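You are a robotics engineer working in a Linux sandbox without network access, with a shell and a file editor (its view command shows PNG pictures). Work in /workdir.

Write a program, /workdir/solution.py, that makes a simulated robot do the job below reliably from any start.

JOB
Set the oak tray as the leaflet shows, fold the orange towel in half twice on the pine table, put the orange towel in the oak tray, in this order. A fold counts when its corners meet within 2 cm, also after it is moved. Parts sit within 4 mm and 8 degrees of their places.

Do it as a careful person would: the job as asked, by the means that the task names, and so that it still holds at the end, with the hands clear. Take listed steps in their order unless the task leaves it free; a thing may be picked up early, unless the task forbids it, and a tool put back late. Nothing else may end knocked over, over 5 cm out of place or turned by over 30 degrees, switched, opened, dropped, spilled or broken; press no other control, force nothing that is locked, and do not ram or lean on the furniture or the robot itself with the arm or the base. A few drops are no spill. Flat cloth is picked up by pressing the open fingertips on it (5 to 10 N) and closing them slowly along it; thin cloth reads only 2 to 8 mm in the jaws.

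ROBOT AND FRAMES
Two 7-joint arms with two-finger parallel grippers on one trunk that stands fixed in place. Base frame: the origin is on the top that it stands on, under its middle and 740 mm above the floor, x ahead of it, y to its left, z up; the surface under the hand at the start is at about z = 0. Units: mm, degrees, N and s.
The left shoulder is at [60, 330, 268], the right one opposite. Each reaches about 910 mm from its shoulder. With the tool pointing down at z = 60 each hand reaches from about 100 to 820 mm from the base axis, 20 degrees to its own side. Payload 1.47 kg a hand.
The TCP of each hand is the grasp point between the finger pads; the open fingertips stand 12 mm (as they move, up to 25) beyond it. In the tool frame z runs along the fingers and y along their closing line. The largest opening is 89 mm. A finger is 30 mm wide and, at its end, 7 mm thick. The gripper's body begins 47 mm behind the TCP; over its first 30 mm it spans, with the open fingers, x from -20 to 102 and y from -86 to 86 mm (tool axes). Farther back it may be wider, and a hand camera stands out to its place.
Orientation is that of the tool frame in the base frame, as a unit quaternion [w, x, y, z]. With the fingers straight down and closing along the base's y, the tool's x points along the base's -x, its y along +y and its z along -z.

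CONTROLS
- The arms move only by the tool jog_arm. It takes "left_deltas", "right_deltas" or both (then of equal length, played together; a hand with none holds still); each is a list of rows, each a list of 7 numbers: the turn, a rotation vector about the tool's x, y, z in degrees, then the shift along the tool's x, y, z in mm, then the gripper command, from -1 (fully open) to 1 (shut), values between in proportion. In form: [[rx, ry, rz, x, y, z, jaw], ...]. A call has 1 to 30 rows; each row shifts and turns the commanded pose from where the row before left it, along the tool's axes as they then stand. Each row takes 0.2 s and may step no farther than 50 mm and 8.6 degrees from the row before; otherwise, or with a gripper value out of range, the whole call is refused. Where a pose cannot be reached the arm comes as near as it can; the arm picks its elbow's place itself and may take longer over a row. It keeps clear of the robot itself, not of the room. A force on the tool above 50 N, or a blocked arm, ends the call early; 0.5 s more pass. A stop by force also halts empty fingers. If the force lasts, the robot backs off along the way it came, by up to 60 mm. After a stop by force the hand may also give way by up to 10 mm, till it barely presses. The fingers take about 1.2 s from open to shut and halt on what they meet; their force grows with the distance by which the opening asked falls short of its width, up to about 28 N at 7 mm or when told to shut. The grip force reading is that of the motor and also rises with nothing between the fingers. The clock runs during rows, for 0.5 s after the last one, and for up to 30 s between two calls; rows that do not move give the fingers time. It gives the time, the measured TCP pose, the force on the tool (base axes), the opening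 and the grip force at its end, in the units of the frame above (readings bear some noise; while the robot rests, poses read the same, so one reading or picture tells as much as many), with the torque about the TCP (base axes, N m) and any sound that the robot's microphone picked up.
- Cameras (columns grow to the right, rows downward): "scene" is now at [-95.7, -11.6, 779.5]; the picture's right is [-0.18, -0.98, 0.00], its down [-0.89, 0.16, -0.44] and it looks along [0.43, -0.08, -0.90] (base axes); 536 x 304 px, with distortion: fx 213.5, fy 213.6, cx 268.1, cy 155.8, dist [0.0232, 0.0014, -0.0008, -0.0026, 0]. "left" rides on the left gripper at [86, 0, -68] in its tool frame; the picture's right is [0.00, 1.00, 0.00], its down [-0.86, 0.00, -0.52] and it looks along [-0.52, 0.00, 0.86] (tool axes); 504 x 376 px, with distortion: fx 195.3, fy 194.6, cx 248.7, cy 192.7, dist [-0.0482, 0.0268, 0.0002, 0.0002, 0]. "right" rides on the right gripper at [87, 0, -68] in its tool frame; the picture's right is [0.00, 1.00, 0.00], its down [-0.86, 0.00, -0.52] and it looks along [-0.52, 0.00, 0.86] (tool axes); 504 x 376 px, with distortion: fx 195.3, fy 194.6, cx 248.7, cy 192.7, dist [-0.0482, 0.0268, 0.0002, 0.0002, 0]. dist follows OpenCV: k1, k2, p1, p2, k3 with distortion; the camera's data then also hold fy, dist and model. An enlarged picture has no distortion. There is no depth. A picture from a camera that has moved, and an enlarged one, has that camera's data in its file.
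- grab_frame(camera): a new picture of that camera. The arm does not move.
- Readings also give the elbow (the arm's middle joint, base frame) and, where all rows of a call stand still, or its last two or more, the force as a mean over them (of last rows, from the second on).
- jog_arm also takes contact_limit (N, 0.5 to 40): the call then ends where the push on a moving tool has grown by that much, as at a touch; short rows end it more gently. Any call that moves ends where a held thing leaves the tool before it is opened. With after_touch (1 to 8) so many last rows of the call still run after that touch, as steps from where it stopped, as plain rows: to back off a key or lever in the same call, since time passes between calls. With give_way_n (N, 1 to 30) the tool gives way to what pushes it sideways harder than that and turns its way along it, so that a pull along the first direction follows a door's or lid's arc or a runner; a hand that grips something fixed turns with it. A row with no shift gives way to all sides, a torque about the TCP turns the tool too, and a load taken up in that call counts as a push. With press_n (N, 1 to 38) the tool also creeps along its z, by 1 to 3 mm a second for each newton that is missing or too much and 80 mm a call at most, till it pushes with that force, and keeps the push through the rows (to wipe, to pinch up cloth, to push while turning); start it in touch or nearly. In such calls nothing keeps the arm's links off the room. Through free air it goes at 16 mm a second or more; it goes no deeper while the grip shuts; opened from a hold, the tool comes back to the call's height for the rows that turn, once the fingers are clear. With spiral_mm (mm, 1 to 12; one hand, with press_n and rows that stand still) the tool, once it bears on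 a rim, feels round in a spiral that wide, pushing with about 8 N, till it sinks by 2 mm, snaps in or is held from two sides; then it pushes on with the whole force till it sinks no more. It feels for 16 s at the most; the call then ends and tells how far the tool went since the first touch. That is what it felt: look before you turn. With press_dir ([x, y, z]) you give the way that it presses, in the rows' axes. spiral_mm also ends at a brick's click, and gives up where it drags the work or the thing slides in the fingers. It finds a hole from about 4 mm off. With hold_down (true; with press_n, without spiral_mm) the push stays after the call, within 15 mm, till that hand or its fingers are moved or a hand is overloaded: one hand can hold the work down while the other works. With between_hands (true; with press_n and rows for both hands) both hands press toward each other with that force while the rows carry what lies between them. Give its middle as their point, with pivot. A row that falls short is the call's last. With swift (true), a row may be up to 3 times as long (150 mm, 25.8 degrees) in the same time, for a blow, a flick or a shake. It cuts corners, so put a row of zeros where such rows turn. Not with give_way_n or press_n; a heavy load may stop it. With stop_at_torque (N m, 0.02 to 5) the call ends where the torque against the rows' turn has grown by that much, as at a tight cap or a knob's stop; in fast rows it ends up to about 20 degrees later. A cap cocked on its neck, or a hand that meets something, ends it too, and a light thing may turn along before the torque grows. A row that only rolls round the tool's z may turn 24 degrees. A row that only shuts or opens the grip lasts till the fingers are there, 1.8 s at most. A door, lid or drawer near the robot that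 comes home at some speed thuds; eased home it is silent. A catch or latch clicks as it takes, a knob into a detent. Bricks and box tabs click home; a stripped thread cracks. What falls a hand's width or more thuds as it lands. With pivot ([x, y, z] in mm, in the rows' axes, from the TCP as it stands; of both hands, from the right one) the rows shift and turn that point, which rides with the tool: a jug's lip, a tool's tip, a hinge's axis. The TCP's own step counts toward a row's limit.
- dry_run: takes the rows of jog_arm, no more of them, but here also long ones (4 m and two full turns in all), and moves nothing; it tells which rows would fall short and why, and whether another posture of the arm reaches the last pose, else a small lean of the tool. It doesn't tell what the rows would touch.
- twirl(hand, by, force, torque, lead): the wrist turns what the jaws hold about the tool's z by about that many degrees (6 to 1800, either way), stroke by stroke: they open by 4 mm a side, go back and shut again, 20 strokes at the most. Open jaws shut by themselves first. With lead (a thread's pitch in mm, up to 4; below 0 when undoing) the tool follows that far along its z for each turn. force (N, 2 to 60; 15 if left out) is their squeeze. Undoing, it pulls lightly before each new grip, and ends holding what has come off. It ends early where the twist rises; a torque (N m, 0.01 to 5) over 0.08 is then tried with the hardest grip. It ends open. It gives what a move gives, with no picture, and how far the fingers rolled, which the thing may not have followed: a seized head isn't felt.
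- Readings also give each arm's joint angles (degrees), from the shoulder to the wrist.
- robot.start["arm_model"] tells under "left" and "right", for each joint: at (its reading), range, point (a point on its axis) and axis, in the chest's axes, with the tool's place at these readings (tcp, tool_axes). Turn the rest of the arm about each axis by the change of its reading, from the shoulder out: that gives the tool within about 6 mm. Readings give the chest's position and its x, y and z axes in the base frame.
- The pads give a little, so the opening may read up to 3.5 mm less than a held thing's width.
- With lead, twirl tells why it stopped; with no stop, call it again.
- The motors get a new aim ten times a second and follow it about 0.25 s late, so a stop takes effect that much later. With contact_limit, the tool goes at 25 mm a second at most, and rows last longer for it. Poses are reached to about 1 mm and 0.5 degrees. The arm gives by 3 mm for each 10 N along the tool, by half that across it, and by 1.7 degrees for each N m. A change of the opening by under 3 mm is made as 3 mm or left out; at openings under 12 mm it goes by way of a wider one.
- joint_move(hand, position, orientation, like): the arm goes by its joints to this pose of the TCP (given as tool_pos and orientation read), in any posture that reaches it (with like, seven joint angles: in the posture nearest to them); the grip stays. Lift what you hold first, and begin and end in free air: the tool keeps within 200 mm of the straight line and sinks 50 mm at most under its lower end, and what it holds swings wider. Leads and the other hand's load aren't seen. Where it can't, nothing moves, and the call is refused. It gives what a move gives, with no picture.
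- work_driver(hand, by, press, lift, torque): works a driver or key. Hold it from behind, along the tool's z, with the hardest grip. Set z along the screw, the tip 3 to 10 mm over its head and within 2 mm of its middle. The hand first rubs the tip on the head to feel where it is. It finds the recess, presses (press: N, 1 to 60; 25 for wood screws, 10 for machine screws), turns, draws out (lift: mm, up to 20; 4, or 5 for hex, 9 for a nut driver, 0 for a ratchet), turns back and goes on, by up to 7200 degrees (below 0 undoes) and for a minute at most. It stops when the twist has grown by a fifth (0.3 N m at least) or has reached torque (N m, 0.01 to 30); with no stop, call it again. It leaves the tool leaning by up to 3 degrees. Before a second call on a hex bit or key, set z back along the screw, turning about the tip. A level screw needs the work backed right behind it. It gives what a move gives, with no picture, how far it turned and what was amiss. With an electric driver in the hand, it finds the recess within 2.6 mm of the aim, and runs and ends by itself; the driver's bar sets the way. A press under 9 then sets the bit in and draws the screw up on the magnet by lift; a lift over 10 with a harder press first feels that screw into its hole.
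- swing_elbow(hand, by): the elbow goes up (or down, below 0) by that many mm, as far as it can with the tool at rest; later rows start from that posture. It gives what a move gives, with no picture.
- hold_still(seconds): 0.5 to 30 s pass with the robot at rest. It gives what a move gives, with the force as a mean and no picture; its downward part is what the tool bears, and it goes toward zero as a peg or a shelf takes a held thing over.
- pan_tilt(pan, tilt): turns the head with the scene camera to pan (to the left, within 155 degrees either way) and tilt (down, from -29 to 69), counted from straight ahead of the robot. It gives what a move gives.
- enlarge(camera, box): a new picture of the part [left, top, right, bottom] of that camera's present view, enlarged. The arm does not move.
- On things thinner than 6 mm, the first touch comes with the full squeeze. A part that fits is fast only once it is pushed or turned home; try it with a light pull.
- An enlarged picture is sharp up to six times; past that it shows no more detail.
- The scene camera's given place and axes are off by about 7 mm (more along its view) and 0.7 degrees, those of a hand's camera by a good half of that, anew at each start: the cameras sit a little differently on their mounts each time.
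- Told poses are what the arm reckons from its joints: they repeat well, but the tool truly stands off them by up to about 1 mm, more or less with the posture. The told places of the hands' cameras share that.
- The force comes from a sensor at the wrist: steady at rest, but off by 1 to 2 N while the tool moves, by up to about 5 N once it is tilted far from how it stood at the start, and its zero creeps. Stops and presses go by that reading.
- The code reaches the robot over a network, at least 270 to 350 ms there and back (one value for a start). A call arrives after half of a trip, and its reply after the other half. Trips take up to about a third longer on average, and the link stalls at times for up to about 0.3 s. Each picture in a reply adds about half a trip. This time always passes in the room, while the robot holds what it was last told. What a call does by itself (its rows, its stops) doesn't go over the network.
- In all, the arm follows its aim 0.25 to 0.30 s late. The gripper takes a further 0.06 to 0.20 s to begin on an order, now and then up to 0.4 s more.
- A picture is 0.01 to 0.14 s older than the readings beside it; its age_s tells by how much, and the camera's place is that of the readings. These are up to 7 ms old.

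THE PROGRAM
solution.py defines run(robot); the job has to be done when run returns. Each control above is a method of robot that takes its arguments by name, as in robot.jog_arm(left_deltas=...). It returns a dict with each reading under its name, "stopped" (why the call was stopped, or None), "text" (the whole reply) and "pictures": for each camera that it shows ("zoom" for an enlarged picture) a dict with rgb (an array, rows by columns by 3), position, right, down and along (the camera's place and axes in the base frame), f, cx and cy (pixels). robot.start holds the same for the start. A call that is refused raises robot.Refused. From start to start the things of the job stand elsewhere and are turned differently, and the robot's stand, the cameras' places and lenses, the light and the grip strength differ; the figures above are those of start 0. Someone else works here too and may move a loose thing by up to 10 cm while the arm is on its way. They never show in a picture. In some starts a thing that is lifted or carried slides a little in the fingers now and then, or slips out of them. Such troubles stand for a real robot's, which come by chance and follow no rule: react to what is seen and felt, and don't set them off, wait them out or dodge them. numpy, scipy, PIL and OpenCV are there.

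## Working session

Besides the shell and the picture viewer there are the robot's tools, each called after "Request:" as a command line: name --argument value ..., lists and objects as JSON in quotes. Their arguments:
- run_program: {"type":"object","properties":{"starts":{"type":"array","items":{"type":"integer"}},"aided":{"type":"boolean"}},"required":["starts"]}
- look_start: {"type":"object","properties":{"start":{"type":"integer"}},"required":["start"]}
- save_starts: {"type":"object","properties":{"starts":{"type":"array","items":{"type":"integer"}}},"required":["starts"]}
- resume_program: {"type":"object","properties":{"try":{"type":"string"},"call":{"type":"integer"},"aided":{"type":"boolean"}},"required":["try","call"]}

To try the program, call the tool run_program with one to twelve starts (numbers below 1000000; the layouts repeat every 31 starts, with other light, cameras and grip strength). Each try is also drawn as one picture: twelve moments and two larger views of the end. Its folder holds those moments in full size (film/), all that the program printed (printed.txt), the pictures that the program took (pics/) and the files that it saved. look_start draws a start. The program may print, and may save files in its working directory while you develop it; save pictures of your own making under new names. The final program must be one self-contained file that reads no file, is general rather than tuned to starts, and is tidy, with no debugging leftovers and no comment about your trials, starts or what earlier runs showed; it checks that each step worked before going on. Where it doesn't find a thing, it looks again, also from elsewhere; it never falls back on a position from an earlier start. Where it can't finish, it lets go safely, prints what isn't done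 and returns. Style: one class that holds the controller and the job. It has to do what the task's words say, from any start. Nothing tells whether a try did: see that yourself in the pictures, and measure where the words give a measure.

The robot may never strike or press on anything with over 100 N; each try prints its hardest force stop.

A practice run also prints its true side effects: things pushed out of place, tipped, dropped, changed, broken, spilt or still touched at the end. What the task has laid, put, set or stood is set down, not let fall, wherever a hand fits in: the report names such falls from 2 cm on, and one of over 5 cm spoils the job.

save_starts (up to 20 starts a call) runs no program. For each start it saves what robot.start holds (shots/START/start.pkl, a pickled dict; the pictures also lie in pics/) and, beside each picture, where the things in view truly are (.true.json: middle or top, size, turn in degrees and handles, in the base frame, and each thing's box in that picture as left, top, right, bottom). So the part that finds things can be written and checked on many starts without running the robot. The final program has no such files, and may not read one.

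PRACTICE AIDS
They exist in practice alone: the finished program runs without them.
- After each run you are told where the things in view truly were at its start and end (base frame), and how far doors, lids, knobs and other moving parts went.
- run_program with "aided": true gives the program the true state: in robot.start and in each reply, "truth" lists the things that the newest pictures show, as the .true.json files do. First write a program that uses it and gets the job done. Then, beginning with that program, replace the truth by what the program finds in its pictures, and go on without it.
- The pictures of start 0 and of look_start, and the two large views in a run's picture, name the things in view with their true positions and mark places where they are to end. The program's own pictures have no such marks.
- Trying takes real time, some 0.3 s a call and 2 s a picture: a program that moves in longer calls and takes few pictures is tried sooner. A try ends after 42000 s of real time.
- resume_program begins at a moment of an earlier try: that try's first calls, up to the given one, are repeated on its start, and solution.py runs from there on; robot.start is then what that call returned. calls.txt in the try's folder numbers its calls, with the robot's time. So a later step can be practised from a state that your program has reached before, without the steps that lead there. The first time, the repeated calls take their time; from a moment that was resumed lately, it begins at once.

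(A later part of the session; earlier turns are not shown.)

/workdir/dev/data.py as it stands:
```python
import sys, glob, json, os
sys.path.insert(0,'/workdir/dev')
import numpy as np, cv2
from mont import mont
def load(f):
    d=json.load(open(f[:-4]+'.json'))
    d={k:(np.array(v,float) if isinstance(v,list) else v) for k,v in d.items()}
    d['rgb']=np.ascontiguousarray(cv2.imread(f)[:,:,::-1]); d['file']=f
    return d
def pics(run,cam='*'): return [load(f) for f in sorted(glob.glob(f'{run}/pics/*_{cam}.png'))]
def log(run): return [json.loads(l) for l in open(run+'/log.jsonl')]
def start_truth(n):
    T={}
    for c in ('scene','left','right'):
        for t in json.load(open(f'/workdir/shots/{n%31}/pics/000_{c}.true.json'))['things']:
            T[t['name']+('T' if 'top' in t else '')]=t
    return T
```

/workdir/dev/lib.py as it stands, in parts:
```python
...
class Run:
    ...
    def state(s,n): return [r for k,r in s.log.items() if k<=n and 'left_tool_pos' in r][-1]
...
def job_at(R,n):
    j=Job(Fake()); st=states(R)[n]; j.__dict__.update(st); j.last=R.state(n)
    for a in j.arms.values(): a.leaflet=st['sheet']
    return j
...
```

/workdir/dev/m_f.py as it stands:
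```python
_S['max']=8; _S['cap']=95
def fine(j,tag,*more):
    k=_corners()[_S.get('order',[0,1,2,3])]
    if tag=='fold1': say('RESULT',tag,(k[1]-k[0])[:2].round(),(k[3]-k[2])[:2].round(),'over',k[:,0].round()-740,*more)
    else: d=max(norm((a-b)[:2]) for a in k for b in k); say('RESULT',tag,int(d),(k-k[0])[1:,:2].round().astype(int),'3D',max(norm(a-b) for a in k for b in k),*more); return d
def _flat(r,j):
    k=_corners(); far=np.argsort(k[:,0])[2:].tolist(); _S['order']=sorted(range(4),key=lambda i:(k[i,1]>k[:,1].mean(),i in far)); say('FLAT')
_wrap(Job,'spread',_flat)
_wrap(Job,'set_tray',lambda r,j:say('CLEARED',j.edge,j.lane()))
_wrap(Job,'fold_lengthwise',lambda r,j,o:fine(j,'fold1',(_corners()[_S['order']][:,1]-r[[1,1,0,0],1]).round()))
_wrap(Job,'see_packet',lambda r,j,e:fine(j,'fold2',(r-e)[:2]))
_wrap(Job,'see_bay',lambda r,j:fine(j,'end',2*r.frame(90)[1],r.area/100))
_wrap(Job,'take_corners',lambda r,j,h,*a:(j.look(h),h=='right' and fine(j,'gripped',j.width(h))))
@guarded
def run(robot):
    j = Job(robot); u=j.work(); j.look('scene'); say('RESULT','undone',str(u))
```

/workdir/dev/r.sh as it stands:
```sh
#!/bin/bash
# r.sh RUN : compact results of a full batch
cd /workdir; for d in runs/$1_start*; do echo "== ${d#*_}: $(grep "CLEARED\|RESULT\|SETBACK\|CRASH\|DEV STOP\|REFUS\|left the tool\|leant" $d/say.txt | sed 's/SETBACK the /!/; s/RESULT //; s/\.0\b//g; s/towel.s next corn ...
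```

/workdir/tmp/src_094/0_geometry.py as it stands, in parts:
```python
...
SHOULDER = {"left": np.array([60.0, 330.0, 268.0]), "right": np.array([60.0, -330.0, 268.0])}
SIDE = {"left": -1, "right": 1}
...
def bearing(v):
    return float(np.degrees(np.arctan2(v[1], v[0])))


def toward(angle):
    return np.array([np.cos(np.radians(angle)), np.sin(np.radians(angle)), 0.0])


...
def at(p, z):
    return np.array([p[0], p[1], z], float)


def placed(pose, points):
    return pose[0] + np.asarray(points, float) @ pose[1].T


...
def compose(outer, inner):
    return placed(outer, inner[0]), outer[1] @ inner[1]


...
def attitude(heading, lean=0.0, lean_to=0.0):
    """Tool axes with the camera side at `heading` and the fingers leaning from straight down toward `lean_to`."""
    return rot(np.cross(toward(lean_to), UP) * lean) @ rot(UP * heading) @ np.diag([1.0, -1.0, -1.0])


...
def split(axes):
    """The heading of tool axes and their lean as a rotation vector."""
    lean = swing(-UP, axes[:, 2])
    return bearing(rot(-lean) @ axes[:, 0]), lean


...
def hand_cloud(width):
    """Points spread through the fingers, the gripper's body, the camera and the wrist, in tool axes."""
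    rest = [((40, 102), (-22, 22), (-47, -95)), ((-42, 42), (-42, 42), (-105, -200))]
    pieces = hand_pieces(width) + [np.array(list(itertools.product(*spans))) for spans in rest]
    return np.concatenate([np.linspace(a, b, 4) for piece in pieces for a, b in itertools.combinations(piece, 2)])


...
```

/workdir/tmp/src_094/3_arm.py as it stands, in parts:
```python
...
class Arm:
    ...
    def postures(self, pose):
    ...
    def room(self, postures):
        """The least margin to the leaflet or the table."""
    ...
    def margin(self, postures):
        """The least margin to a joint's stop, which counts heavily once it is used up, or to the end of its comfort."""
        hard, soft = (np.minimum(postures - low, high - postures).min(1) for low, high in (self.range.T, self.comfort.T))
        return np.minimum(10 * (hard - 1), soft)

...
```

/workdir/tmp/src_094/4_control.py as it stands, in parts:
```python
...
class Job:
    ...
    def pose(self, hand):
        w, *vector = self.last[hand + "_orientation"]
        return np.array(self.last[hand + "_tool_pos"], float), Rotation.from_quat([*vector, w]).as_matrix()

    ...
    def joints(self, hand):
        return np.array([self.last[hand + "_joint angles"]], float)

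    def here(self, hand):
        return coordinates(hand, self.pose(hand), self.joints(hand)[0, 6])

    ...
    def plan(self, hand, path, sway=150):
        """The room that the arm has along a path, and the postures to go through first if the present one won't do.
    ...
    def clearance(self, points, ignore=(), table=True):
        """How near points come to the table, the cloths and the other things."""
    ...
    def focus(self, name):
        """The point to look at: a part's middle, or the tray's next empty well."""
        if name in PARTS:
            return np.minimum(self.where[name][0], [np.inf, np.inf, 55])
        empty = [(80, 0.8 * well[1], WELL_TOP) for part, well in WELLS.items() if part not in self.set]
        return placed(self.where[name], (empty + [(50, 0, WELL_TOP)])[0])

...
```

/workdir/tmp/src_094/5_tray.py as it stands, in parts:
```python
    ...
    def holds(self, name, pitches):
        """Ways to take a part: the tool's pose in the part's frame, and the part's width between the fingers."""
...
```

Request:
run_program --starts '[627,632,623,625,626,629,630,631,634,635,636,637]' --aided true

```text
start 627: the program ran to its end; ended at 786 s after 391 calls; force stops 0; side effects: none; picture: runs/094_start627/film.png
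truly, at the start (base frame, mm): oak tray middle [557.0, -189.0, 12.0], turned 88.0 degrees; teal miniature middle [424.0, 105.0, 14.0], turned -90.0 degrees; pink miniature middle [349.0, 209.0, 14.0], turned -180.0 degrees; yellow miniature middle [413.0, 9.0, 36.0], turned -60.0 degrees; stoneware crock middle [347.0, -5.0, 31.0], turned -175.0 degrees; wide cork middle [323.0, -113.0, 19.0], turned -175.0 degrees; china dish middle [345.0, -237.0, 20.0], turned 90.0 degrees; olive soap tablet middle [345.0, -164.0, 19.0], turned 90.0 degrees; orange towel middle [577.0, 176.0, 22.0], its own corners [[585.0, 240.0, 3.0], [461.0, 153.0, 9.0], [644.0, 117.0, 3.0], [594.0, 254.0, 46.0]], 29% lying open; pine table top [340.0, -10.0, 0.0], turned -90.0 degrees; oak tray top [556.0, -227.0, 6.0], turned 88.0 degrees; toiletries board middle [345.0, -50.0, 4.0], turned 90.0 degrees; oak tray leaflet middle [184.0, -50.0, 133.0], turned 89.0 degrees; yellow t-shirt middle [606.0, -442.0, 31.0], its own corners (two of the hem, then the upper outer ends) [[574.0, -453.0, 9.0], [600.0, -460.0, 1.0], [664.0, -528.0, 1.0], [579.0, -342.0, 2.0]], the middle of its top edge [649.0, -425.0, 2.0], 22% lying open
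truly, at the end (base frame, mm): oak tray middle [557.0, -189.0, 12.0], turned 88.0 degrees; teal miniature middle [533.0, -98.0, 42.0], turned 49.0 degrees; pink miniature middle [493.0, -97.0, 42.0], turned 1.0 degrees; yellow miniature middle [455.0, -94.0, 42.0], turned -63.0 degrees; stoneware crock middle [581.0, -99.0, 29.0], turned -177.0 degrees; wide cork middle [582.0, -99.0, 54.0], turned -148.0 degrees; china dish middle [653.0, -103.0, 18.0], turned 88.0 degrees; olive soap tablet middle [654.0, -102.0, 31.0], turned 89.0 degrees; orange towel middle [700.0, 224.0, 5.0], its own corners [[759.0, 25.0, 0.0], [768.0, 419.0, 3.0], [760.0, 420.0, -11.0], [756.0, 25.0, -5.0]], 50% lying open; pine table top [340.0, -10.0, 0.0], turned -90.0 degrees; oak tray top [556.0, -227.0, 6.0], turned 88.0 degrees; yellow t-shirt middle [606.0, -442.0, 31.0], its own corners (two of the hem, then the upper outer ends) [[574.0, -453.0, 9.0], [600.0, -460.0, 1.0], [664.0, -528.0, 1.0], [579.0, -342.0, 2.0]], the middle of its top edge [649.0, -425.0, 2.0], 22% lying open

start 632: the program ran to its end; ended at 1138 s after 525 calls; force stops 0; side effects: none; picture: runs/094_start632/film.png
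truly, at the start (base frame, mm): oak tray middle [573.0, -149.0, 12.0], turned 89.0 degrees; teal miniature middle [437.0, 41.0, 14.0], turned 88.0 degrees; pink miniature middle [372.0, 213.0, 14.0], turned -1.0 degrees; yellow miniature middle [345.0, 35.0, 44.0], turned 90.0 degrees; stoneware crock middle [345.0, -30.0, 31.0], turned 90.0 degrees; wide cork middle [418.0, 107.0, 11.0], turned -75.0 degrees; china dish middle [311.0, -276.0, 19.0], turned -45.0 degrees; olive soap tablet middle [312.0, -110.0, 19.0], turned -143.0 degrees; orange towel middle [633.0, 265.0, 23.0], its own corners [[617.0, 337.0, 3.0], [528.0, 230.0, 15.0], [718.0, 216.0, 3.0], [637.0, 337.0, 79.0]], 29% lying open; pine table top [340.0, -10.0, 0.0], turned -90.0 degrees; oak tray top [572.0, -187.0, 6.0], turned 89.0 degrees; oak tray leaflet middle [168.0, 2.0, 133.0], turned 90.0 degrees; toiletries board middle [345.0, -50.0, 4.0], turned 90.0 degrees
truly, at the end (base frame, mm): oak tray middle [574.0, -148.0, 12.0], turned 89.0 degrees; teal miniature middle [547.0, -57.0, 42.0], turned -95.0 degrees; pink miniature middle [507.0, -58.0, 42.0], turned 159.0 degrees; yellow miniature middle [467.0, -55.0, 42.0], turned 90.0 degrees; stoneware crock middle [596.0, -58.0, 29.0], turned 89.0 degrees; wide cork middle [596.0, -57.0, 55.0], turned 163.0 degrees; china dish middle [668.0, -59.0, 18.0], turned 89.0 degrees; olive soap tablet middle [669.0, -59.0, 31.0], turned 89.0 degrees; orange towel middle [701.0, 228.0, 5.0], its own corners [[764.0, 427.0, 8.0], [761.0, 31.0, 0.0], [757.0, 29.0, -4.0], [763.0, 425.0, -5.0]], 51% lying open; pine table top [340.0, -10.0, 0.0], turned -90.0 degrees; oak tray top [573.0, -186.0, 6.0], turned 89.0 degrees; yellow t-shirt middle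 [606.0, -442.0, 31.0], its own corners (two of the hem, then the upper outer ends) [[574.0, -453.0, 9.0], [600.0, -460.0, 1.0], [664.0, -528.0, 1.0], [579.0, -342.0, 2.0]], the middle of its top edge [649.0, -425.0, 2.0], 22% lying open
Setback: the dish does not go in
Setback: the towel's next corner does not lie on top

start 623: the program ran to its end; ended at 870 s after 416 calls; force stops 0; side effects: none; picture: runs/094_start623/film.png
truly, at the start (base frame, mm): oak tray middle [600.0, -250.0, 12.0], turned 178.0 degrees; teal miniature middle [421.0, -13.0, 14.0], turned 93.0 degrees; pink miniature middle [358.0, 105.0, 14.0], turned 180.0 degrees; yellow miniature middle [406.0, -213.0, 36.0], turned -175.0 degrees; stoneware crock middle [409.0, -133.0, 23.0], turned -157.0 degrees; wide cork middle [332.0, -201.0, 19.0], turned 90.0 degrees; china dish middle [297.0, -367.0, 20.0], turned 155.0 degrees; olive soap tablet middle [314.0, -276.0, 19.0], turned 174.0 degrees; orange towel middle [543.0, 156.0, 21.0], its own corners [[518.0, 218.0, 3.0], [449.0, 92.0, 15.0], [634.0, 127.0, 3.0], [510.0, 214.0, 58.0]], 30% lying open; pine table top [340.0, -110.0, 0.0], turned -90.0 degrees; oak tray top [638.0, -251.0, 6.0], turned 178.0 degrees; oak tray leaflet middle [172.0, -55.0, 133.0], turned 90.0 degrees; toiletries board middle [332.0, -151.0, 4.0], turned 90.0 degrees
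truly, at the end (base frame, mm): oak tray middle [600.0, -250.0, 12.0], turned 178.0 degrees; teal miniature middle [509.0, -275.0, 42.0], turned 151.0 degrees; pink miniature middle [508.0, -314.0, 42.0], turned -163.0 degrees; yellow miniature middle [507.0, -353.0, 42.0], turned -177.0 degrees; stoneware crock middle [510.0, -226.0, 29.0], turned -132.0 degrees; wide cork middle [511.0, -226.0, 55.0], turned 118.0 degrees; china dish middle [514.0, -154.0, 18.0], turned 178.0 degrees; olive soap tablet middle [515.0, -154.0, 31.0], turned 178.0 degrees; orange towel middle [699.0, 223.0, 5.0], its own corners [[756.0, 25.0, 4.0], [765.0, 420.0, 3.0], [759.0, 419.0, -10.0], [753.0, 24.0, -1.0]], 49% lying open; pine table top [340.0, -110.0, 0.0], turned -90.0 degrees; oak tray top [638.0, -251.0, 6.0], turned 178.0 degrees; yellow t-shirt middle [606.0, -542.0, 31.0], its own corners (two of the hem, then the upper outer ends) [[574.0, -553.0, 9.0], [600.0, -560.0, 1.0], [664.0, -628.0, 1.0], [579.0, -442.0, 2.0]], the middle of its top edge [649.0, -525.0, 2.0], 22% lying open; toiletries board middle [332.0, -151.0, 4.0], turned 90.0 degrees
Setback: the crock has moved

start 625: the program ran to its end; ended at 777 s after 371 calls; force stops 0; side effects: none; picture: runs/094_start625/film.png
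truly, at the start (base frame, mm): oak tray middle [569.0, -144.0, 12.0], turned 89.0 degrees; teal miniature middle [431.0, 92.0, 14.0], turned -89.0 degrees; pink miniature middle [380.0, 156.0, 44.0], turned 86.0 degrees; yellow miniature middle [340.0, 47.0, 44.0], turned -149.0 degrees; stoneware crock middle [345.0, -30.0, 31.0], turned 90.0 degrees; wide cork middle [373.0, -104.0, 19.0], turned 78.0 degrees; china dish middle [344.0, -228.0, 20.0], turned 90.0 degrees; olive soap tablet middle [345.0, -164.0, 19.0], turned 90.0 degrees; orange towel middle [573.0, 240.0, 20.0], its own corners [[547.0, 307.0, 3.0], [467.0, 192.0, 15.0], [664.0, 198.0, 3.0], [645.0, 289.0, 10.0]], 30% lying open; pine table top [340.0, -10.0, 0.0], turned -90.0 degrees; oak tray top [568.0, -182.0, 6.0], turned 89.0 degrees; toiletries board middle [345.0, -50.0, 4.0], turned 90.0 degrees; oak tray leaflet middle [163.0, -8.0, 133.0], turned 89.0 degrees; yellow t-shirt middle [606.0, -442.0, 31.0], its own corners (two of the hem, then the upper outer ends) [[574.0, -453.0, 9.0], [600.0, -460.0, 1.0], [664.0, -528.0, 1.0], [579.0, -342.0, 2.0]], the middle of its top edge [649.0, -425.0, 2.0], 22% lying open
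truly, at the end (base frame, mm): oak tray middle [569.0, -144.0, 12.0], turned 89.0 degrees; teal miniature middle [540.0, -54.0, 42.0], turned 129.0 degrees; pink miniature middle [504.0, -52.0, 42.0], turned 25.0 degrees; yellow miniature middle [464.0, -51.0, 42.0], turned -150.0 degrees; stoneware crock middle [591.0, -53.0, 29.0], turned 89.0 degrees; wide cork middle [591.0, -53.0, 55.0], turned 77.0 degrees; china dish middle [663.0, -55.0, 18.0], turned 89.0 degrees; olive soap tablet middle [662.0, -55.0, 31.0], turned -91.0 degrees; orange towel middle [700.0, 222.0, 5.0], its own corners [[759.0, 23.0, 2.0], [765.0, 420.0, 6.0], [759.0, 421.0, -10.0], [757.0, 24.0, -4.0]], 50% lying open; pine table top [340.0, -10.0, 0.0], turned -90.0 degrees; oak tray top [568.0, -182.0, 6.0], turned 89.0 degrees; yellow t-shirt middle [606.0, -442.0, 31.0], its own corners (two of the hem, then the upper outer ends) [[574.0, -453.0, 9.0], [600.0, -460.0, 1.0], [664.0, -528.0, 1.0], [579.0, -342.0, 2.0]], the middle of its top edge [649.0, -425.0, 2.0], 22% lying open

start 626: the program ran to its end; ended at 1035 s after 504 calls; force stops 0; side effects: none; picture: runs/094_start626/film.png
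truly, at the start (base frame, mm): oak tray middle [581.0, -158.0, 12.0], turned 90.0 degrees; teal miniature middle [386.0, -84.0, 44.0], turned 13.0 degrees; pink miniature middle [353.0, 164.0, 44.0], turned -154.0 degrees; yellow miniature middle [424.0, 103.0, 14.0], turned -90.0 degrees; stoneware crock middle [325.0, -97.0, 31.0], turned 73.0 degrees; wide cork middle [414.0, 23.0, 11.0], turned 141.0 degrees; china dish middle [325.0, -250.0, 20.0], turned 88.0 degrees; olive soap tablet middle [345.0, -164.0, 19.0], turned 90.0 degrees; orange towel middle [595.0, 190.0, 22.0], its own corners [[589.0, 261.0, 3.0], [490.0, 159.0, 14.0], [680.0, 138.0, 3.0], [594.0, 264.0, 66.0]], 27% lying open; pine table top [340.0, -10.0, 0.0], turned -90.0 degrees; oak tray top [581.0, -196.0, 6.0], turned 90.0 degrees; toiletries board middle [345.0, -50.0, 4.0], turned 90.0 degrees; oak tray leaflet middle [180.0, 36.0, 133.0], turned 89.0 degrees; yellow t-shirt middle [606.0, -442.0, 31.0], its own corners (two of the hem, then the upper outer ends) [[574.0, -453.0, 9.0], [600.0, -460.0, 1.0], [664.0, -528.0, 1.0], [579.0, -342.0, 2.0]], the middle of its top edge [649.0, -425.0, 2.0], 22% lying open
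truly, at the end (base frame, mm): oak tray middle [581.0, -157.0, 12.0], turned 90.0 degrees; teal miniature middle [554.0, -67.0, 42.0], turned 13.0 degrees; pink miniature middle [515.0, -66.0, 42.0], turned -154.0 degrees; yellow miniature middle [475.0, -66.0, 42.0], turned 51.0 degrees; stoneware crock middle [603.0, -68.0, 29.0], turned 73.0 degrees; wide cork middle [603.0, -67.0, 55.0], turned 141.0 degrees; china dish middle [673.0, -67.0, 18.0], turned 90.0 degrees; olive soap tablet middle [673.0, -68.0, 31.0], turned -90.0 degrees; orange towel middle [703.0, 225.0, 5.0], its own corners [[756.0, 27.0, -9.0], [764.0, 422.0, -3.0], [765.0, 423.0, 3.0], [763.0, 27.0, 6.0]], 50% lying open; pine table top [340.0, -10.0, 0.0], turned -90.0 degrees; oak tray top [581.0, -195.0, 6.0], turned 90.0 degrees; yellow t-shirt middle [606.0, -442.0, 31.0], its own corners (two of the hem, then the upper outer ends) [[574.0, -453.0, 9.0], [600.0, -460.0, 1.0], [664.0, -528.0, 1.0], [579.0, -342.0, 2.0]], the middle of its top edge [649.0, -425.0, 2.0], 22% lying open
Setback: the towel's next corner does not lie on top
Setback: the hands do not hold opposite corners

start 629: the program ran to its end; ended at 781 s after 397 calls; force stops 0; side effects: none; picture: runs/094_start629/film.png
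truly, at the start (base frame, mm): oak tray middle [572.0, -242.0, 12.0], turned 175.0 degrees; teal miniature middle [415.0, -22.0, 36.0], turned -101.0 degrees; pink miniature middle [424.0, 47.0, 14.0], turned 90.0 degrees; yellow miniature middle [345.0, -65.0, 44.0], turned 90.0 degrees; stoneware crock middle [368.0, -125.0, 31.0], turned -74.0 degrees; wide cork middle [345.0, -200.0, 19.0], turned 90.0 degrees; china dish middle [340.0, -356.0, 20.0], turned 39.0 degrees; olive soap tablet middle [345.0, -264.0, 19.0], turned 90.0 degrees; orange towel middle [613.0, 88.0, 20.0], its own corners [[613.0, 159.0, 3.0], [501.0, 68.0, 14.0], [685.0, 27.0, 3.0], [683.0, 134.0, 27.0]], 30% lying open; pine table top [340.0, -110.0, 0.0], turned -90.0 degrees; oak tray top [610.0, -245.0, 6.0], turned 175.0 degrees; toiletries board middle [345.0, -150.0, 4.0], turned 90.0 degrees; oak tray leaflet middle [175.0, -29.0, 133.0], turned 91.0 degrees
truly, at the end (base frame, mm): oak tray middle [573.0, -242.0, 12.0], turned 175.0 degrees; teal miniature middle [480.0, -262.0, 42.0], turned -76.0 degrees; pink miniature middle [478.0, -302.0, 42.0], turned 100.0 degrees; yellow miniature middle [473.0, -340.0, 42.0], turned 85.0 degrees; stoneware crock middle [486.0, -213.0, 29.0], turned -49.0 degrees; wide cork middle [487.0, -213.0, 55.0], turned 116.0 degrees; china dish middle [493.0, -141.0, 18.0], turned -5.0 degrees; olive soap tablet middle [494.0, -141.0, 31.0], turned 175.0 degrees; orange towel middle [701.0, 222.0, 5.0], its own corners [[759.0, 24.0, 1.0], [767.0, 420.0, 4.0], [761.0, 420.0, -10.0], [757.0, 25.0, -4.0]], 50% lying open; pine table top [340.0, -110.0, 0.0], turned -90.0 degrees; oak tray top [611.0, -245.0, 6.0], turned 175.0 degrees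; yellow t-shirt middle [606.0, -541.0, 31.0], its own corners (two of the hem, then the upper outer ends) [[574.0, -553.0, 9.0], [600.0, -560.0, 1.0], [664.0, -628.0, 1.0], [579.0, -442.0, 2.0]], the middle of its top edge [650.0, -525.0, 2.0], 22% lying open; toiletries board middle [345.0, -150.0, 4.0], turned 90.0 degrees
Setback: stopped in row 4 (right hand): the held thing left the tool; the commanded pose is now the measured one

start 630: the program ran to its end; ended at 673 s after 365 calls; force stops 0; side effects: none; picture: runs/094_start630/film.png
truly, at the start (base frame, mm): oak tray middle [554.0, -209.0, 12.0], turned 89.0 degrees; teal miniature middle [358.0, 33.0, 44.0], turned -80.0 degrees; pink miniature middle [362.0, 107.0, 44.0], turned -152.0 degrees; yellow miniature middle [418.0, 17.0, 36.0], turned -8.0 degrees; stoneware crock middle [345.0, -80.0, 31.0], turned 90.0 degrees; wide cork middle [345.0, -150.0, 19.0], turned 90.0 degrees; china dish middle [292.0, -320.0, 18.0], turned 17.0 degrees; olive soap tablet middle [345.0, -214.0, 19.0], turned 90.0 degrees; orange towel middle [535.0, 227.0, 22.0], its own corners [[527.0, 300.0, 3.0], [427.0, 202.0, 15.0], [622.0, 170.0, 3.0], [539.0, 298.0, 72.0]], 29% lying open; pine table top [340.0, -60.0, 0.0], turned -90.0 degrees; oak tray top [553.0, -247.0, 6.0], turned 89.0 degrees; toiletries board middle [345.0, -100.0, 4.0], turned 90.0 degrees; oak tray leaflet middle [171.0, -7.0, 133.0], turned 90.0 degrees
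truly, at the end (base frame, mm): oak tray middle [554.0, -209.0, 12.0], turned 89.0 degrees; teal miniature middle [528.0, -118.0, 42.0], turned -81.0 degrees; pink miniature middle [489.0, -116.0, 42.0], turned -153.0 degrees; yellow miniature middle [450.0, -116.0, 42.0], turned -9.0 degrees; stoneware crock middle [577.0, -118.0, 29.0], turned 89.0 degrees; wide cork middle [578.0, -118.0, 54.0], turned 90.0 degrees; china dish middle [229.0, -289.0, 12.0], turned 17.0 degrees; olive soap tablet middle [345.0, -214.0, 19.0], turned 90.0 degrees; orange towel middle [535.0, 227.0, 22.0], its own corners [[527.0, 300.0, 3.0], [427.0, 202.0, 15.0], [622.0, 170.0, 3.0], [539.0, 298.0, 72.0]], 29% lying open; pine table top [340.0, -60.0, 0.0], turned -90.0 degrees; oak tray top [554.0, -247.0, 6.0], turned 89.0 degrees; toiletries board middle [345.0, -100.0, 4.0], turned 90.0 degrees; yellow t-shirt middle [606.0, -492.0, 31.0], its own corners (two of the hem, then the upper outer ends) [[574.0, -503.0, 9.0], [600.0, -510.0, 1.0], [664.0, -578.0, 1.0], [579.0, -392.0, 2.0]], the middle of its top edge [649.0, -475.0, 2.0], 22% lying open
Setback: there is no room to take the dish
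Setback: there is no room to take the dish
Setback: the dish has moved
Setback: there is no room to take the dish
Setback: there is no room to take the dish
Setback: there is no room to take the dish
Setback: there is no room to take the dish
Setback: there is no room to take the dish
Setback: there is no room to take the dish

start 631: the program ran to its end; ended at 986 s after 494 calls; force stops 0; side effects: none; picture: runs/094_start631/film.png
truly, at the start (base frame, mm): oak tray middle [563.0, -187.0, 12.0], turned 91.0 degrees; teal miniature middle [337.0, -70.0, 44.0], turned 97.0 degrees; pink miniature middle [345.0, 97.0, 44.0], turned 90.0 degrees; yellow miniature middle [417.0, 2.0, 36.0], turned 177.0 degrees; stoneware crock middle [411.0, 72.0, 27.0], turned -19.0 degrees; wide cork middle [345.0, -150.0, 19.0], turned 90.0 degrees; china dish middle [345.0, -287.0, 20.0], turned 90.0 degrees; olive soap tablet middle [345.0, -214.0, 19.0], turned 90.0 degrees; orange towel middle [585.0, 240.0, 19.0], its own corners [[558.0, 307.0, 3.0], [478.0, 189.0, 15.0], [685.0, 191.0, 3.0], [642.0, 313.0, 3.0]], 32% lying open; pine table top [340.0, -60.0, 0.0], turned -90.0 degrees; oak tray top [564.0, -225.0, 6.0], turned 91.0 degrees; toiletries board middle [345.0, -100.0, 4.0], turned 90.0 degrees; oak tray leaflet middle [175.0, -21.0, 133.0], turned 90.0 degrees
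truly, at the end (base frame, mm): oak tray middle [563.0, -187.0, 12.0], turned 91.0 degrees; teal miniature middle [533.0, -98.0, 42.0], turned 98.0 degrees; pink miniature middle [495.0, -98.0, 42.0], turned 91.0 degrees; yellow miniature middle [456.0, -99.0, 42.0], turned 178.0 degrees; stoneware crock middle [583.0, -96.0, 29.0], turned 13.0 degrees; wide cork middle [583.0, -96.0, 55.0], turned 94.0 degrees; china dish middle [655.0, -95.0, 18.0], turned 91.0 degrees; olive soap tablet middle [655.0, -94.0, 31.0], turned 91.0 degrees; orange towel middle [698.0, 221.0, 6.0], its own corners [[758.0, 23.0, 3.0], [765.0, 418.0, 7.0], [764.0, 419.0, 1.0], [756.0, 26.0, -2.0]], 50% lying open; pine table top [340.0, -60.0, 0.0], turned -90.0 degrees; oak tray top [564.0, -225.0, 6.0], turned 91.0 degrees; yellow t-shirt middle [606.0, -492.0, 31.0], its own corners (two of the hem, then the upper outer ends) [[574.0, -503.0, 9.0], [600.0, -510.0, 1.0], [664.0, -578.0, 1.0], [579.0, -392.0, 2.0]], the middle of its top edge [649.0, -475.0, 2.0], 22% lying open
Setback: stopped in row 3 (right hand): the held thing left the tool; the commanded pose is now the measured one
Setback: the cork is not to be seen
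Setback: the cork is not to be seen

start 634: the program ran to its end; ended at 733 s after 373 calls; force stops 0; side effects: none; picture: runs/094_start634/film.png
truly, at the start (base frame, mm): oak tray middle [565.0, -174.0, 12.0], turned 97.0 degrees; teal miniature middle [344.0, 95.0, 44.0], turned 88.0 degrees; pink miniature middle [384.0, 145.0, 44.0], turned -170.0 degrees; yellow miniature middle [408.0, 40.0, 36.0], turned 106.0 degrees; stoneware crock middle [367.0, -21.0, 31.0], turned -178.0 degrees; wide cork middle [337.0, -95.0, 19.0], turned 88.0 degrees; china dish middle [331.0, -232.0, 20.0], turned 88.0 degrees; olive soap tablet middle [334.0, -159.0, 19.0], turned 88.0 degrees; orange towel middle [618.0, 252.0, 19.0], its own corners [[587.0, 313.0, 3.0], [519.0, 187.0, 14.0], [710.0, 218.0, 3.0], [653.0, 322.0, 3.0]], 31% lying open; pine table top [340.0, -10.0, 0.0], turned -90.0 degrees; oak tray top [569.0, -212.0, 6.0], turned 97.0 degrees; toiletries board middle [339.0, -45.0, 4.0], turned 88.0 degrees; oak tray leaflet middle [170.0, 20.0, 133.0], turned 90.0 degrees; yellow t-shirt middle [606.0, -442.0, 31.0], its own corners (two of the hem, then the upper outer ends) [[574.0, -453.0, 9.0], [600.0, -460.0, 1.0], [664.0, -528.0, 1.0], [579.0, -342.0, 2.0]], the middle of its top edge [649.0, -425.0, 2.0], 22% lying open
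truly, at the end (base frame, mm): oak tray middle [565.0, -174.0, 12.0], turned 97.0 degrees; teal miniature middle [526.0, -88.0, 42.0], turned 64.0 degrees; pink miniature middle [487.0, -92.0, 42.0], turned 107.0 degrees; yellow miniature middle [448.0, -97.0, 42.0], turned 114.0 degrees; stoneware crock middle [575.0, -82.0, 29.0], turned -171.0 degrees; wide cork middle [575.0, -81.0, 55.0], turned 97.0 degrees; china dish middle [645.0, -73.0, 18.0], turned 97.0 degrees; olive soap tablet middle [645.0, -73.0, 31.0], turned 97.0 degrees; orange towel middle [701.0, 222.0, 5.0], its own corners [[758.0, 23.0, 3.0], [766.0, 420.0, 4.0], [760.0, 421.0, -9.0], [757.0, 29.0, -2.0]], 49% lying open; pine table top [340.0, -10.0, 0.0], turned -90.0 degrees; oak tray top [569.0, -212.0, 6.0], turned 97.0 degrees; yellow t-shirt middle [606.0, -442.0, 31.0], its own corners (two of the hem, then the upper outer ends) [[574.0, -453.0, 9.0], [600.0, -460.0, 1.0], [664.0, -528.0, 1.0], [579.0, -342.0, 2.0]], the middle of its top edge [649.0, -425.0, 2.0], 22% lying open
Setback: the fingers met something on the way to the cork

start 635: the program ran to its end; ended at 748 s after 361 calls; force stops 0; side effects: none; picture: runs/094_start635/film.png
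truly, at the start (base frame, mm): oak tray middle [569.0, -211.0, 12.0], turned 84.0 degrees; teal miniature middle [346.0, 27.0, 44.0], turned -23.0 degrees; pink miniature middle [364.0, 90.0, 44.0], turned -94.0 degrees; yellow miniature middle [321.0, -155.0, 44.0], turned 111.0 degrees; stoneware crock middle [345.0, -80.0, 31.0], turned 90.0 degrees; wide cork middle [379.0, -143.0, 19.0], turned 9.0 degrees; china dish middle [345.0, -287.0, 20.0], turned 90.0 degrees; olive soap tablet middle [345.0, -214.0, 19.0], turned 90.0 degrees; orange towel middle [506.0, 173.0, 26.0], its own corners [[510.0, 250.0, 4.0], [406.0, 155.0, 15.0], [593.0, 123.0, 3.0], [499.0, 231.0, 84.0]], 23% lying open; pine table top [340.0, -60.0, 0.0], turned -90.0 degrees; oak tray top [565.0, -249.0, 6.0], turned 84.0 degrees; yellow t-shirt middle [606.0, -491.0, 31.0], its own corners (two of the hem, then the upper outer ends) [[574.0, -503.0, 9.0], [600.0, -510.0, 1.0], [664.0, -578.0, 1.0], [579.0, -392.0, 2.0]], the middle of its top edge [650.0, -475.0, 2.0], 22% lying open; oak tray leaflet middle [166.0, 16.0, 133.0], turned 90.0 degrees; toiletries board middle [345.0, -100.0, 4.0], turned 90.0 degrees
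truly, at the end (base frame, mm): oak tray middle [570.0, -211.0, 12.0], turned 84.0 degrees; teal miniature middle [551.0, -119.0, 42.0], turned -30.0 degrees; pink miniature middle [512.0, -113.0, 42.0], turned -131.0 degrees; yellow miniature middle [472.0, -111.0, 42.0], turned 105.0 degrees; stoneware crock middle [600.0, -123.0, 29.0], turned 84.0 degrees; wide cork middle [600.0, -122.0, 55.0], turned 2.0 degrees; china dish middle [671.0, -130.0, 18.0], turned 84.0 degrees; olive soap tablet middle [671.0, -129.0, 31.0], turned 84.0 degrees; orange towel middle [700.0, 222.0, 5.0], its own corners [[759.0, 23.0, 3.0], [765.0, 420.0, 1.0], [760.0, 421.0, -9.0], [758.0, 29.0, -2.0]], 51% lying open; pine table top [340.0, -60.0, 0.0], turned -90.0 degrees; oak tray top [566.0, -249.0, 6.0], turned 84.0 degrees; yellow t-shirt middle [606.0, -491.0, 31.0], its own corners (two of the hem, then the upper outer ends) [[574.0, -503.0, 9.0], [600.0, -510.0, 1.0], [664.0, -578.0, 1.0], [579.0, -392.0, 2.0]], the middle of its top edge [650.0, -475.0, 2.0], 22% lying open

start 636: the program ran to its end; ended at 793 s after 400 calls; force stops 0; side effects: none; picture: runs/094_start636/film.png
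truly, at the start (base frame, mm): oak tray middle [582.0, -255.0, 12.0], turned 91.0 degrees; teal miniature middle [423.0, 7.0, 36.0], turned -96.0 degrees; pink miniature middle [333.0, 54.0, 44.0], turned -152.0 degrees; yellow miniature middle [345.0, -65.0, 44.0], turned 90.0 degrees; stoneware crock middle [345.0, -130.0, 31.0], turned 90.0 degrees; wide cork middle [320.0, -196.0, 19.0], turned 46.0 degrees; china dish middle [345.0, -337.0, 20.0], turned 90.0 degrees; olive soap tablet middle [329.0, -265.0, 19.0], turned 177.0 degrees; orange towel middle [552.0, 164.0, 21.0], its own corners [[523.0, 225.0, 3.0], [465.0, 90.0, 15.0], [652.0, 141.0, 3.0], [525.0, 237.0, 65.0]], 30% lying open; pine table top [340.0, -110.0, 0.0], turned -90.0 degrees; oak tray top [583.0, -293.0, 6.0], turned 91.0 degrees; toiletries board middle [345.0, -150.0, 4.0], turned 90.0 degrees; oak tray leaflet middle [165.0, -34.0, 133.0], turned 89.0 degrees
truly, at the end (base frame, mm): oak tray middle [582.0, -254.0, 12.0], turned 91.0 degrees; teal miniature middle [553.0, -164.0, 42.0], turned -95.0 degrees; pink miniature middle [512.0, -164.0, 42.0], turned -152.0 degrees; yellow miniature middle [473.0, -165.0, 42.0], turned 92.0 degrees; stoneware crock middle [601.0, -162.0, 29.0], turned 91.0 degrees; wide cork middle [602.0, -163.0, 54.0], turned 47.0 degrees; china dish middle [672.0, -161.0, 18.0], turned 91.0 degrees; olive soap tablet middle [671.0, -161.0, 31.0], turned 92.0 degrees; orange towel middle [699.0, 227.0, 5.0], its own corners [[764.0, 424.0, 8.0], [759.0, 31.0, 4.0], [759.0, 30.0, -2.0], [762.0, 423.0, -3.0]], 50% lying open; pine table top [340.0, -110.0, 0.0], turned -90.0 degrees; oak tray top [583.0, -292.0, 6.0], turned 91.0 degrees; yellow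 t-shirt middle [606.0, -542.0, 31.0], its own corners (two of the hem, then the upper outer ends) [[574.0, -553.0, 9.0], [600.0, -560.0, 1.0], [664.0, -628.0, 1.0], [579.0, -442.0, 2.0]], the middle of its top edge [649.0, -525.0, 2.0], 22% lying open; toiletries board middle [345.0, -150.0, 4.0], turned 90.0 degrees
Setback: the fingers met something on the way to the cork
Setback: the towel's next corner does not lie on top

start 637: the program ran to its end; ended at 448 s after 222 calls; force stops 0; side effects: none; picture: runs/094_start637/film.png
truly, at the start (base frame, mm): oak tray middle [571.0, -120.0, 12.0], turned 91.0 degrees; teal miniature middle [373.0, -89.0, 44.0], turned 93.0 degrees; pink miniature middle [332.0, 136.0, 44.0], turned -81.0 degrees; yellow miniature middle [345.0, 35.0, 44.0], turned 90.0 degrees; stoneware crock middle [423.0, 75.0, 23.0], turned 108.0 degrees; wide cork middle [376.0, -28.0, 19.0], turned 44.0 degrees; china dish middle [325.0, -254.0, 20.0], turned 151.0 degrees; olive soap tablet middle [306.0, -113.0, 19.0], turned 155.0 degrees; orange towel middle [521.0, 260.0, 22.0], its own corners [[507.0, 331.0, 3.0], [417.0, 223.0, 15.0], [610.0, 212.0, 3.0], [504.0, 330.0, 74.0]], 30% lying open; pine table top [340.0, -10.0, 0.0], turned -90.0 degrees; oak tray top [571.0, -158.0, 6.0], turned 91.0 degrees; yellow t-shirt middle [606.0, -441.0, 31.0], its own corners (two of the hem, then the upper outer ends) [[574.0, -453.0, 9.0], [600.0, -460.0, 1.0], [664.0, -528.0, 1.0], [579.0, -342.0, 2.0]], the middle of its top edge [650.0, -425.0, 2.0], 22% lying open; oak tray leaflet middle [163.0, 31.0, 133.0], turned 89.0 degrees; toiletries board middle [345.0, -50.0, 4.0], turned 90.0 degrees
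truly, at the end (base frame, mm): oak tray middle [571.0, -120.0, 12.0], turned 91.0 degrees; teal miniature middle [539.0, -31.0, 42.0], turned 95.0 degrees; pink miniature middle [499.0, -31.0, 42.0], turned -80.0 degrees; yellow miniature middle [461.0, -32.0, 42.0], turned 91.0 degrees; stoneware crock middle [589.0, -29.0, 29.0], turned 109.0 degrees; wide cork middle [590.0, -28.0, 55.0], turned 44.0 degrees; china dish middle [661.0, -28.0, 18.0], turned -89.0 degrees; olive soap tablet middle [306.0, -113.0, 19.0], turned 155.0 degrees; orange towel middle [521.0, 260.0, 22.0], its own corners [[507.0, 331.0, 3.0], [417.0, 223.0, 15.0], [610.0, 212.0, 3.0], [504.0, 330.0, 74.0]], 30% lying open; pine table top [340.0, -10.0, 0.0], turned -90.0 degrees; oak tray top [572.0, -158.0, 6.0], turned 91.0 degrees; yellow t-shirt middle [606.0, -441.0, 31.0], its own corners (two of the hem, then the upper outer ends) [[574.0, -453.0, 9.0], [600.0, -460.0, 1.0], [664.0, -528.0, 1.0], [579.0, -342.0, 2.0]], the middle of its top edge [650.0, -425.0, 2.0], 22% lying open
Setback: the left arm has no room for that
Setback: the left arm has no room for that
Setback: the left arm has no room for that
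Setback: the left arm has no room for that
Setback: the left arm has no room for that
Setback: the left arm has no room for that
Setback: the left arm has no room for that
Setback: the left arm has no room for that
```

```bash
cd /workdir; dev/r.sh 094 60 | cut -c1-400; tail -12 runs/094_start627/say.txt | cut -c1-220
```

```text
== start623: #198 !crock has moved;#342 16min CLEARED 739 -43;#351 SLIP;#416 CRASH read());
== start625: #286 14min CLEARED 738 55;#371 CRASH read());
== start626: #282 14min CLEARED 740 39;#374 !flap;#426 !hands do not hold opposite corners;#504 CRASH read());
== start627: #320 15min CLEARED 740 11.3;#391 CRASH read());
== start629: #240 SLIP;#240 SETBACK stopped in row 4 (right hand): the held thing l;#305 14min CLEARED 740 -27.8;#397 CRASH read());
== start630: #206 SETBACK there is no room to take the dish;#218 SETBACK there is no room to take the dish;#244 !dish has moved;#264 SETBACK there is no room to take the dish;#284 SETBACK there is no room to take the dish;#298 SETBACK there is no room to take the dish;#317 SETBACK there is no room to take the dish;#331 SETBACK there is no room to take the dish;#351 SETBACK there is no room to take
== start631: #174 SLIP;#174 SETBACK stopped in row 3 (right hand): the held thing l;#252 !cork is not to be seen;#303 !cork is not to be seen;#410 17min CLEARED 738 10.3;#494 CRASH read());
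== start632: #322 !dish does not go in;#391 19min CLEARED 740 50;#449 !flap;#525 CRASH read());
== start634: #170 !fingers met something on the way to the cork;#277 13min CLEARED 739 39;#343 SLIP;#373 CRASH read());
== start635: #259 13min CLEARED 740 -1;#327 SLIP;#361 CRASH read());
== start636: #169 !fingers met something on the way to the cork;#270 13min CLEARED 740 -55;#323 !flap;#400 CRASH read());
== start637: #222 !left arm has no room for that;#222 !left arm has no room for that;#222 !left arm has no room for that;#222 !left arm has no room for that;#222 !left arm has no room for that;#222 !left arm has no room for that;#222 !left arm has no room for that;#222 !left arm has no room for that;#222 !left arm has no room for that;#222 DEV STOP;
#391 outline 437 [401,116] 1.4 [683,226] 89 tips [[87,2,[88,87]],[91,3,[-14.2,-12.5]],[95,2,[-16.1,17.7]],[97,3,[92,-94]]]
#391 TOWEL  [[759,25,0],[768,419,3],[760,420,-11],[756,25,-5]] .50 top 24 d [394,16,395,5,395,394]
#391 CRASH read())
                  ~~~~~~~~~~~~~~~~~~~~^^^^^^^^^^^^^^^
  File "solution.py", line 1723, in w
    if not _S['depth']: after(r,*a)
                        ~~~~~^^^^^^
  File "solution.py", line 1808, in <lambda>
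    _wrap(Job,'fold_lengthwise',lambda r,j,o:fine(j,'fold1',(_corners()[_S['order']][:,1]-r[[1,1,0,0],1]).round()))
                                                                                          ~^^^^^^^^^^^^^
TypeError: list indices must be integers or slices, not tuple
```

```bash
cd /workdir && sed -i 's/-r\[\[1,1,0,0\],1\]/-np.array(r)[[1,1,0,0],1]/' dev/m_f.py; awk -F'[# ]' '$2>=186 && $2<=266' runs/094_start630/say.txt | cut -c1-170; echo; awk -F'[# ]' '$2>=200' runs/094_start637/say.txt | cut -c1-170 | head -20; cat dev/lib.py
```

```text
#186 touch r [578.3, -117.2, 88.9] [-5.6,-4.1,23.6]
#194 search cork .50 ([577,-117,55] y-1 t0) err [-.70,.60,.50]  0
#194 seated cork True ([1.5,1.1,.35] y-0 t0)
#194 seated cork True ([1.5,1.1,.35] y-0 t0)
#200 search tray .54 ([555,-211,-.85] y89 t0) err [.50,-1.8] .14 0
#200 tray ([554,-211,.00] y89 t0) err [-.40,-1.9] -.19 0
#206 search dish .69 ([292,-319,17.7] y17 t13) err [-.30,.50,-.30] -.09 13
#206 seated dish False ([-206,352,-.30] y-72 t13)
#206 SETBACK there is no room to take the dish
#212 search dish .69 ([292,-319,17.6] y17 t12) err [-.30,.70,-.40] .01 13
#212 seated dish False ([-206,352,-.39] y-72 t12)
#218 search tray .54 ([555,-210,-.79] y89 t0) err [.60,-1.5] .12 0
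#218 tray ([553,-211,.00] y89 t0) err [-.50,-1.5] -.26 0
#218 seated dish False ([-207,352,-.39] y-72 t12)
#218 SETBACK there is no room to take the dish
#224 search soap .75 ([344,-214,19.7] y90 t0) err [-.60,.30,.70] .47 0
#230 search dish .65 ([292,-320,17.6] y17 t12) err [-.40,.50,-.40] -.37 13
#230 seated dish False ([-207,352,-.35] y-72 t12)
#238 search tray .54 ([554,-210,-.37] y89 t0) err [.10,-1.2] .08 0
#238 tray ([553,-211,.00] y89 t0) err [-.60,-1.6] -.14 0
#238 seated dish False ([-206,352,-.35] y-72 t12)
#238 choose dish right ([287,-322,42] y107 t168) 54 ([648,-120,43] y179 t180)
#238 TIGHT right -2.7 ([277,-326,160] y107 t168)
#242 refine dish .76 [-.05,.53,.00] .00 err [-.40,1.0,-.40] -.38 13
#244 refine dish .14 [-3.1,16.1,.00] .26 err [60,-14.4,5.6] -1.6 0
#244 SETBACK the dish has moved
#252 search dish .67 ([229,-288,12.1] y17 t0) err [-.30,.50,.10] -.14 0
#258 search dish .72 ([228,-288,11.9] y17 t0) err [-.50,.50,-.10] -.28 0
#258 seated dish False ([-176,416,-6.1] y-72 t0)
#264 search tray .54 ([554,-211,-.88] y89 t0) err [.30,-1.5] .16 0
#264 tray ([553,-210,.00] y89 t0) err [-.60,-1.5] -.21 0
#264 seated dish False ([-177,416,-6.1] y-72 t0)
#264 SETBACK there is no room to take the dish

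#202 search tray .45 ([570,-121,-.57] y91 t0) err [-1.2,-.90] .21 0
#202 tray ([570,-122,.00] y91 t0) err [-1.0,-1.7] .30 0
#208 vote .17 [530,-383,11.1]
#208 search dish .43 ([325,-253,20.5] y151 t0) err [.00,.90,.50] .05 0
#208 seated dish False ([-218,340,2.5] y60 t0)
#208 choose dish right ([325,-253,45] y61 t180) 54 ([660,-27.6,43] y-179 t180)
#208 TIGHT right 1.5 ([325,-253,160] y61 t180)
#210 refine dish .45 [.10,.13,.00] .00 err [.10,1.0,.50] -.65 0
#212 refine dish .46 [-.01,.19,.00] .00 err [.00,1.1,.50] -.41 0
#214 grip [r,54,27.5]
#216 refine tray .46 ([570,-121,-.55] y91 t0) err [-.80,-.90] .50 0
#218 touch r [660.1, -28.2, 43.5] [.10,.00,.60]
#222 TIGHT left -12.2 ([660,-43,150] y-90 t180)
#222 SETBACK the left arm has no room for that
#222 TIGHT left -12.2 ([660,-43,150] y-90 t180)
#222 SETBACK the left arm has no room for that
#222 TIGHT left -12.2 ([660,-43,150] y-90 t180)
#222 SETBACK the left arm has no room for that
#222 TIGHT left -12.2 ([660,-43,150] y-90 t180)
#222 SETBACK the left arm has no room for that
import sys, glob, json, pickle, time
sys.path.insert(0,'/workdir/dev')
from data import *
open('/workdir/tmp/all.py','w').write(''.join(open(_f).read() for _f in sorted(glob.glob('/workdir/src/[0-9]*.py'))))
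exec(compile(open('/workdir/tmp/all.py').read(),'/workdir/tmp/all.py','exec'))
np.set_printoptions(precision=1,suppress=True,linewidth=200)
NAMES={'yellow':'yellow miniature','pink':'pink miniature','teal':'teal miniature','crock':'stoneware crock','cork':'wide cork','dish':'china dish','soap':'olive soap tablet','tray':'oak tray','board':'toiletries board','leaflet':'oak tray leaflet'}
CAM=(np.array([86.5,0,-68]),np.array([[0,1,0],[-.856,0,-.517],[-.517,0,.856]]).T)
def view(p,x,full=None,width=88.8):
    q=full or p; tool=compose((q['position'],np.c_[q['right'],q['down'],q['along']]),inverse(CAM))
    return View(p,x,[placed(tool,k) for k in hand_pieces(width)])
def draw(v,items,crop=None,size=250):
    im=v.rgb[:,:,::-1].copy(); im[v.clear==0]=im[v.clear==0]//2+np.uint8([100,0,0]); o=np.zeros(2); k=1
    if crop is not None:
        c=v.project(crop[0]); r=norm(v.project(crop[0]+crop[1]*v.pose[1][:,0])-c); k=size/2/r; o=c-r
        im=cv2.warpAffine(im,np.array([[k,0,-k*o[0]],[0,k,-k*o[1]]]),(size,size),flags=cv2.INTER_CUBIC)
    for sh,pose in items:
        for q in (v.project(sh.outline(pose,v.pose[0],70)[0])-o)*k: cv2.circle(im,tuple(np.int32(q*16)),14,(0,0,255),-1,cv2.LINE_AA,4)
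    return im
class Run:
    def __init__(s,d):
        s.d=d if d.startswith('runs') else 'runs/'+d; s.log={r['n']:r for r in log(s.d)}
        fs=[f for f in sorted(glob.glob(s.d+'/pics/*.png'),key=lambda f:int(f.split('/')[-1].split('_')[0])) if not f.split('/')[-1].startswith('000_')]
        ns=[n for n,r in s.log.items() if r['call'] in ('grab_frame','enlarge')]
        s.files=dict(zip(ns,fs))
    def state(s,n): return [r for k,r in s.log.items() if k<=n and 'left_tool_pos' in r][-1]
    def pose(s,n,h):
        r=s.state(n); w,*v=r[h+'_orientation']; return np.array(r[h+'_tool_pos']),Rotation.from_quat([*v,w]).as_matrix()
    def view(s,n,mount=None):
        c=s.log[n]['camera']; m=np.array(s.log[max(s.log)]['mount'][c]) if mount is None else mount
        return View(load(s.files[n]),m,[placed(s.pose(n,c),k) for k in hand_pieces(s.state(n)[c+'_width'])] if c!='scene' else [])
    def truth(s,n,name):
        return [t for k,r in s.log.items() if k<=n for t in r.get('truth',[]) if t['name']==NAMES.get(name,name) and 'top' not in t][-1]
def states(R):
    f=open(R.d+'/states.pkl','rb'); S={}
    while True:
        try: n,s=pickle.load(f); S[n]=s
        except EOFError: return S
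def cases(pattern,kind='search',names=PARTS,last=260):
    import re
    for d in sorted(glob.glob('runs/'+pattern)):
        R=Run(d); S=states(R); seen=set()
        for l in open(d+'/say.txt'):
            m=re.match(r'#(\d+) '+kind+r' (\w+)',l)
            if m and 24<int(m[1])<last and m[2] in names and R.log[int(m[1])]['call']=='enlarge':
                n,name=int(m[1]),m[2]; t=R.truth(n,name); key=(name,*t['centre'],len(S[n]['set']))
                if key in seen: continue
                seen.add(key); vs=[R.view(k) for k in [k for k in R.files if k<=n][-2 if kind=='search' else -1:]]
                for p in S[n]['set']*(name=='tray')+list(S[n]['held'][:1] if S[n]['held'] else ()):
                    for v in vs[-1:] if S[n]['held'] and p==S[n]['held'][0] else vs: v.hide(placed(S[n]['where'][p],SHAPES[p].points))
                yield d[5:],n,name,vs,t
class Fake:
    Refused=KeyError
    def __init__(s): s.start=pickle.load(open('/workdir/shots/0/start.pkl','rb'))
def job_at(R,n):
    j=Job(Fake()); st=states(R)[n]; j.__dict__.update(st); j.last=R.state(n)
    for a in j.arms.values(): a.leaflet=st['sheet']
    return j
def rectify(v,pose,xs,ys,z):
    G=np.stack(np.meshgrid(xs,ys,float(z),indexing='ij'),-1)[:,:,0]; return sample(v.rgb,v.project(placed(pose,G)))[:,:,::-1].copy()
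```

```bash
cd /workdir && cat > tmp/q1.py <<'P'
from dev.lib import *
R=Run('094_start637'); j=job_at(R,222); a=j.arms['right']
print(a.range.T); print(j.joints('right'), j.pose('right')[0], j.here('right'), a.margin(j.joints('right')), a.room(j.joints('right')))
for n in range(208,223): print(n,R.log[n]['call'],R.state(n)['right_joint angles'],R.state(n)['right_tool_pos'])
name='dish'; middle=j.focus(name); hand='right'
out=bearing(middle-SHOULDER[hand])/2
for hs in ((out-75,out+75),(out+75,out-75)):
    path=[(at(middle,150)+15*toward(h),attitude(h)) for h in hs]; print(hs,j.plan(hand,path))
R=Run('094_start630')
for n in (206,264):
    j=job_at(R,n); print(j.joints('right'),j.where['leaflet'][0])
    for hand in SIDE:
      for hold,w in j.holds('dish',(0,-20,20,-35,35)):
        g=compose(j.where['dish'],hold); P=j.arms[hand].postures(g)
        if len(P):
            m=np.minimum(j.arms[hand].room(P),j.arms[hand].margin(P)); i=m.argmax()
            print(n,hand,round(split(g[1])[0]),split(g[1])[1].round(),P[i].round(),j.arms[hand].room(P)[i].round(),j.arms[hand].margin(P)[i].round(),'gap',round(min(j.clearance(placed(g,hand_cloud(x)),['dish']) for x in (w,w+16))))
P
PYTHONPATH=. python3 tmp/q1.py
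```

```text
Traceback (most recent call last):
  File "/workdir/tmp/q1.py", line 1, in <module>
    from dev.lib import *
  File "/workdir/dev/lib.py", line 3, in <module>
    from data import *
  File "/workdir/dev/data.py", line 3, in <module>
    import numpy as np, cv2
ModuleNotFoundError: No module named 'cv2'
```

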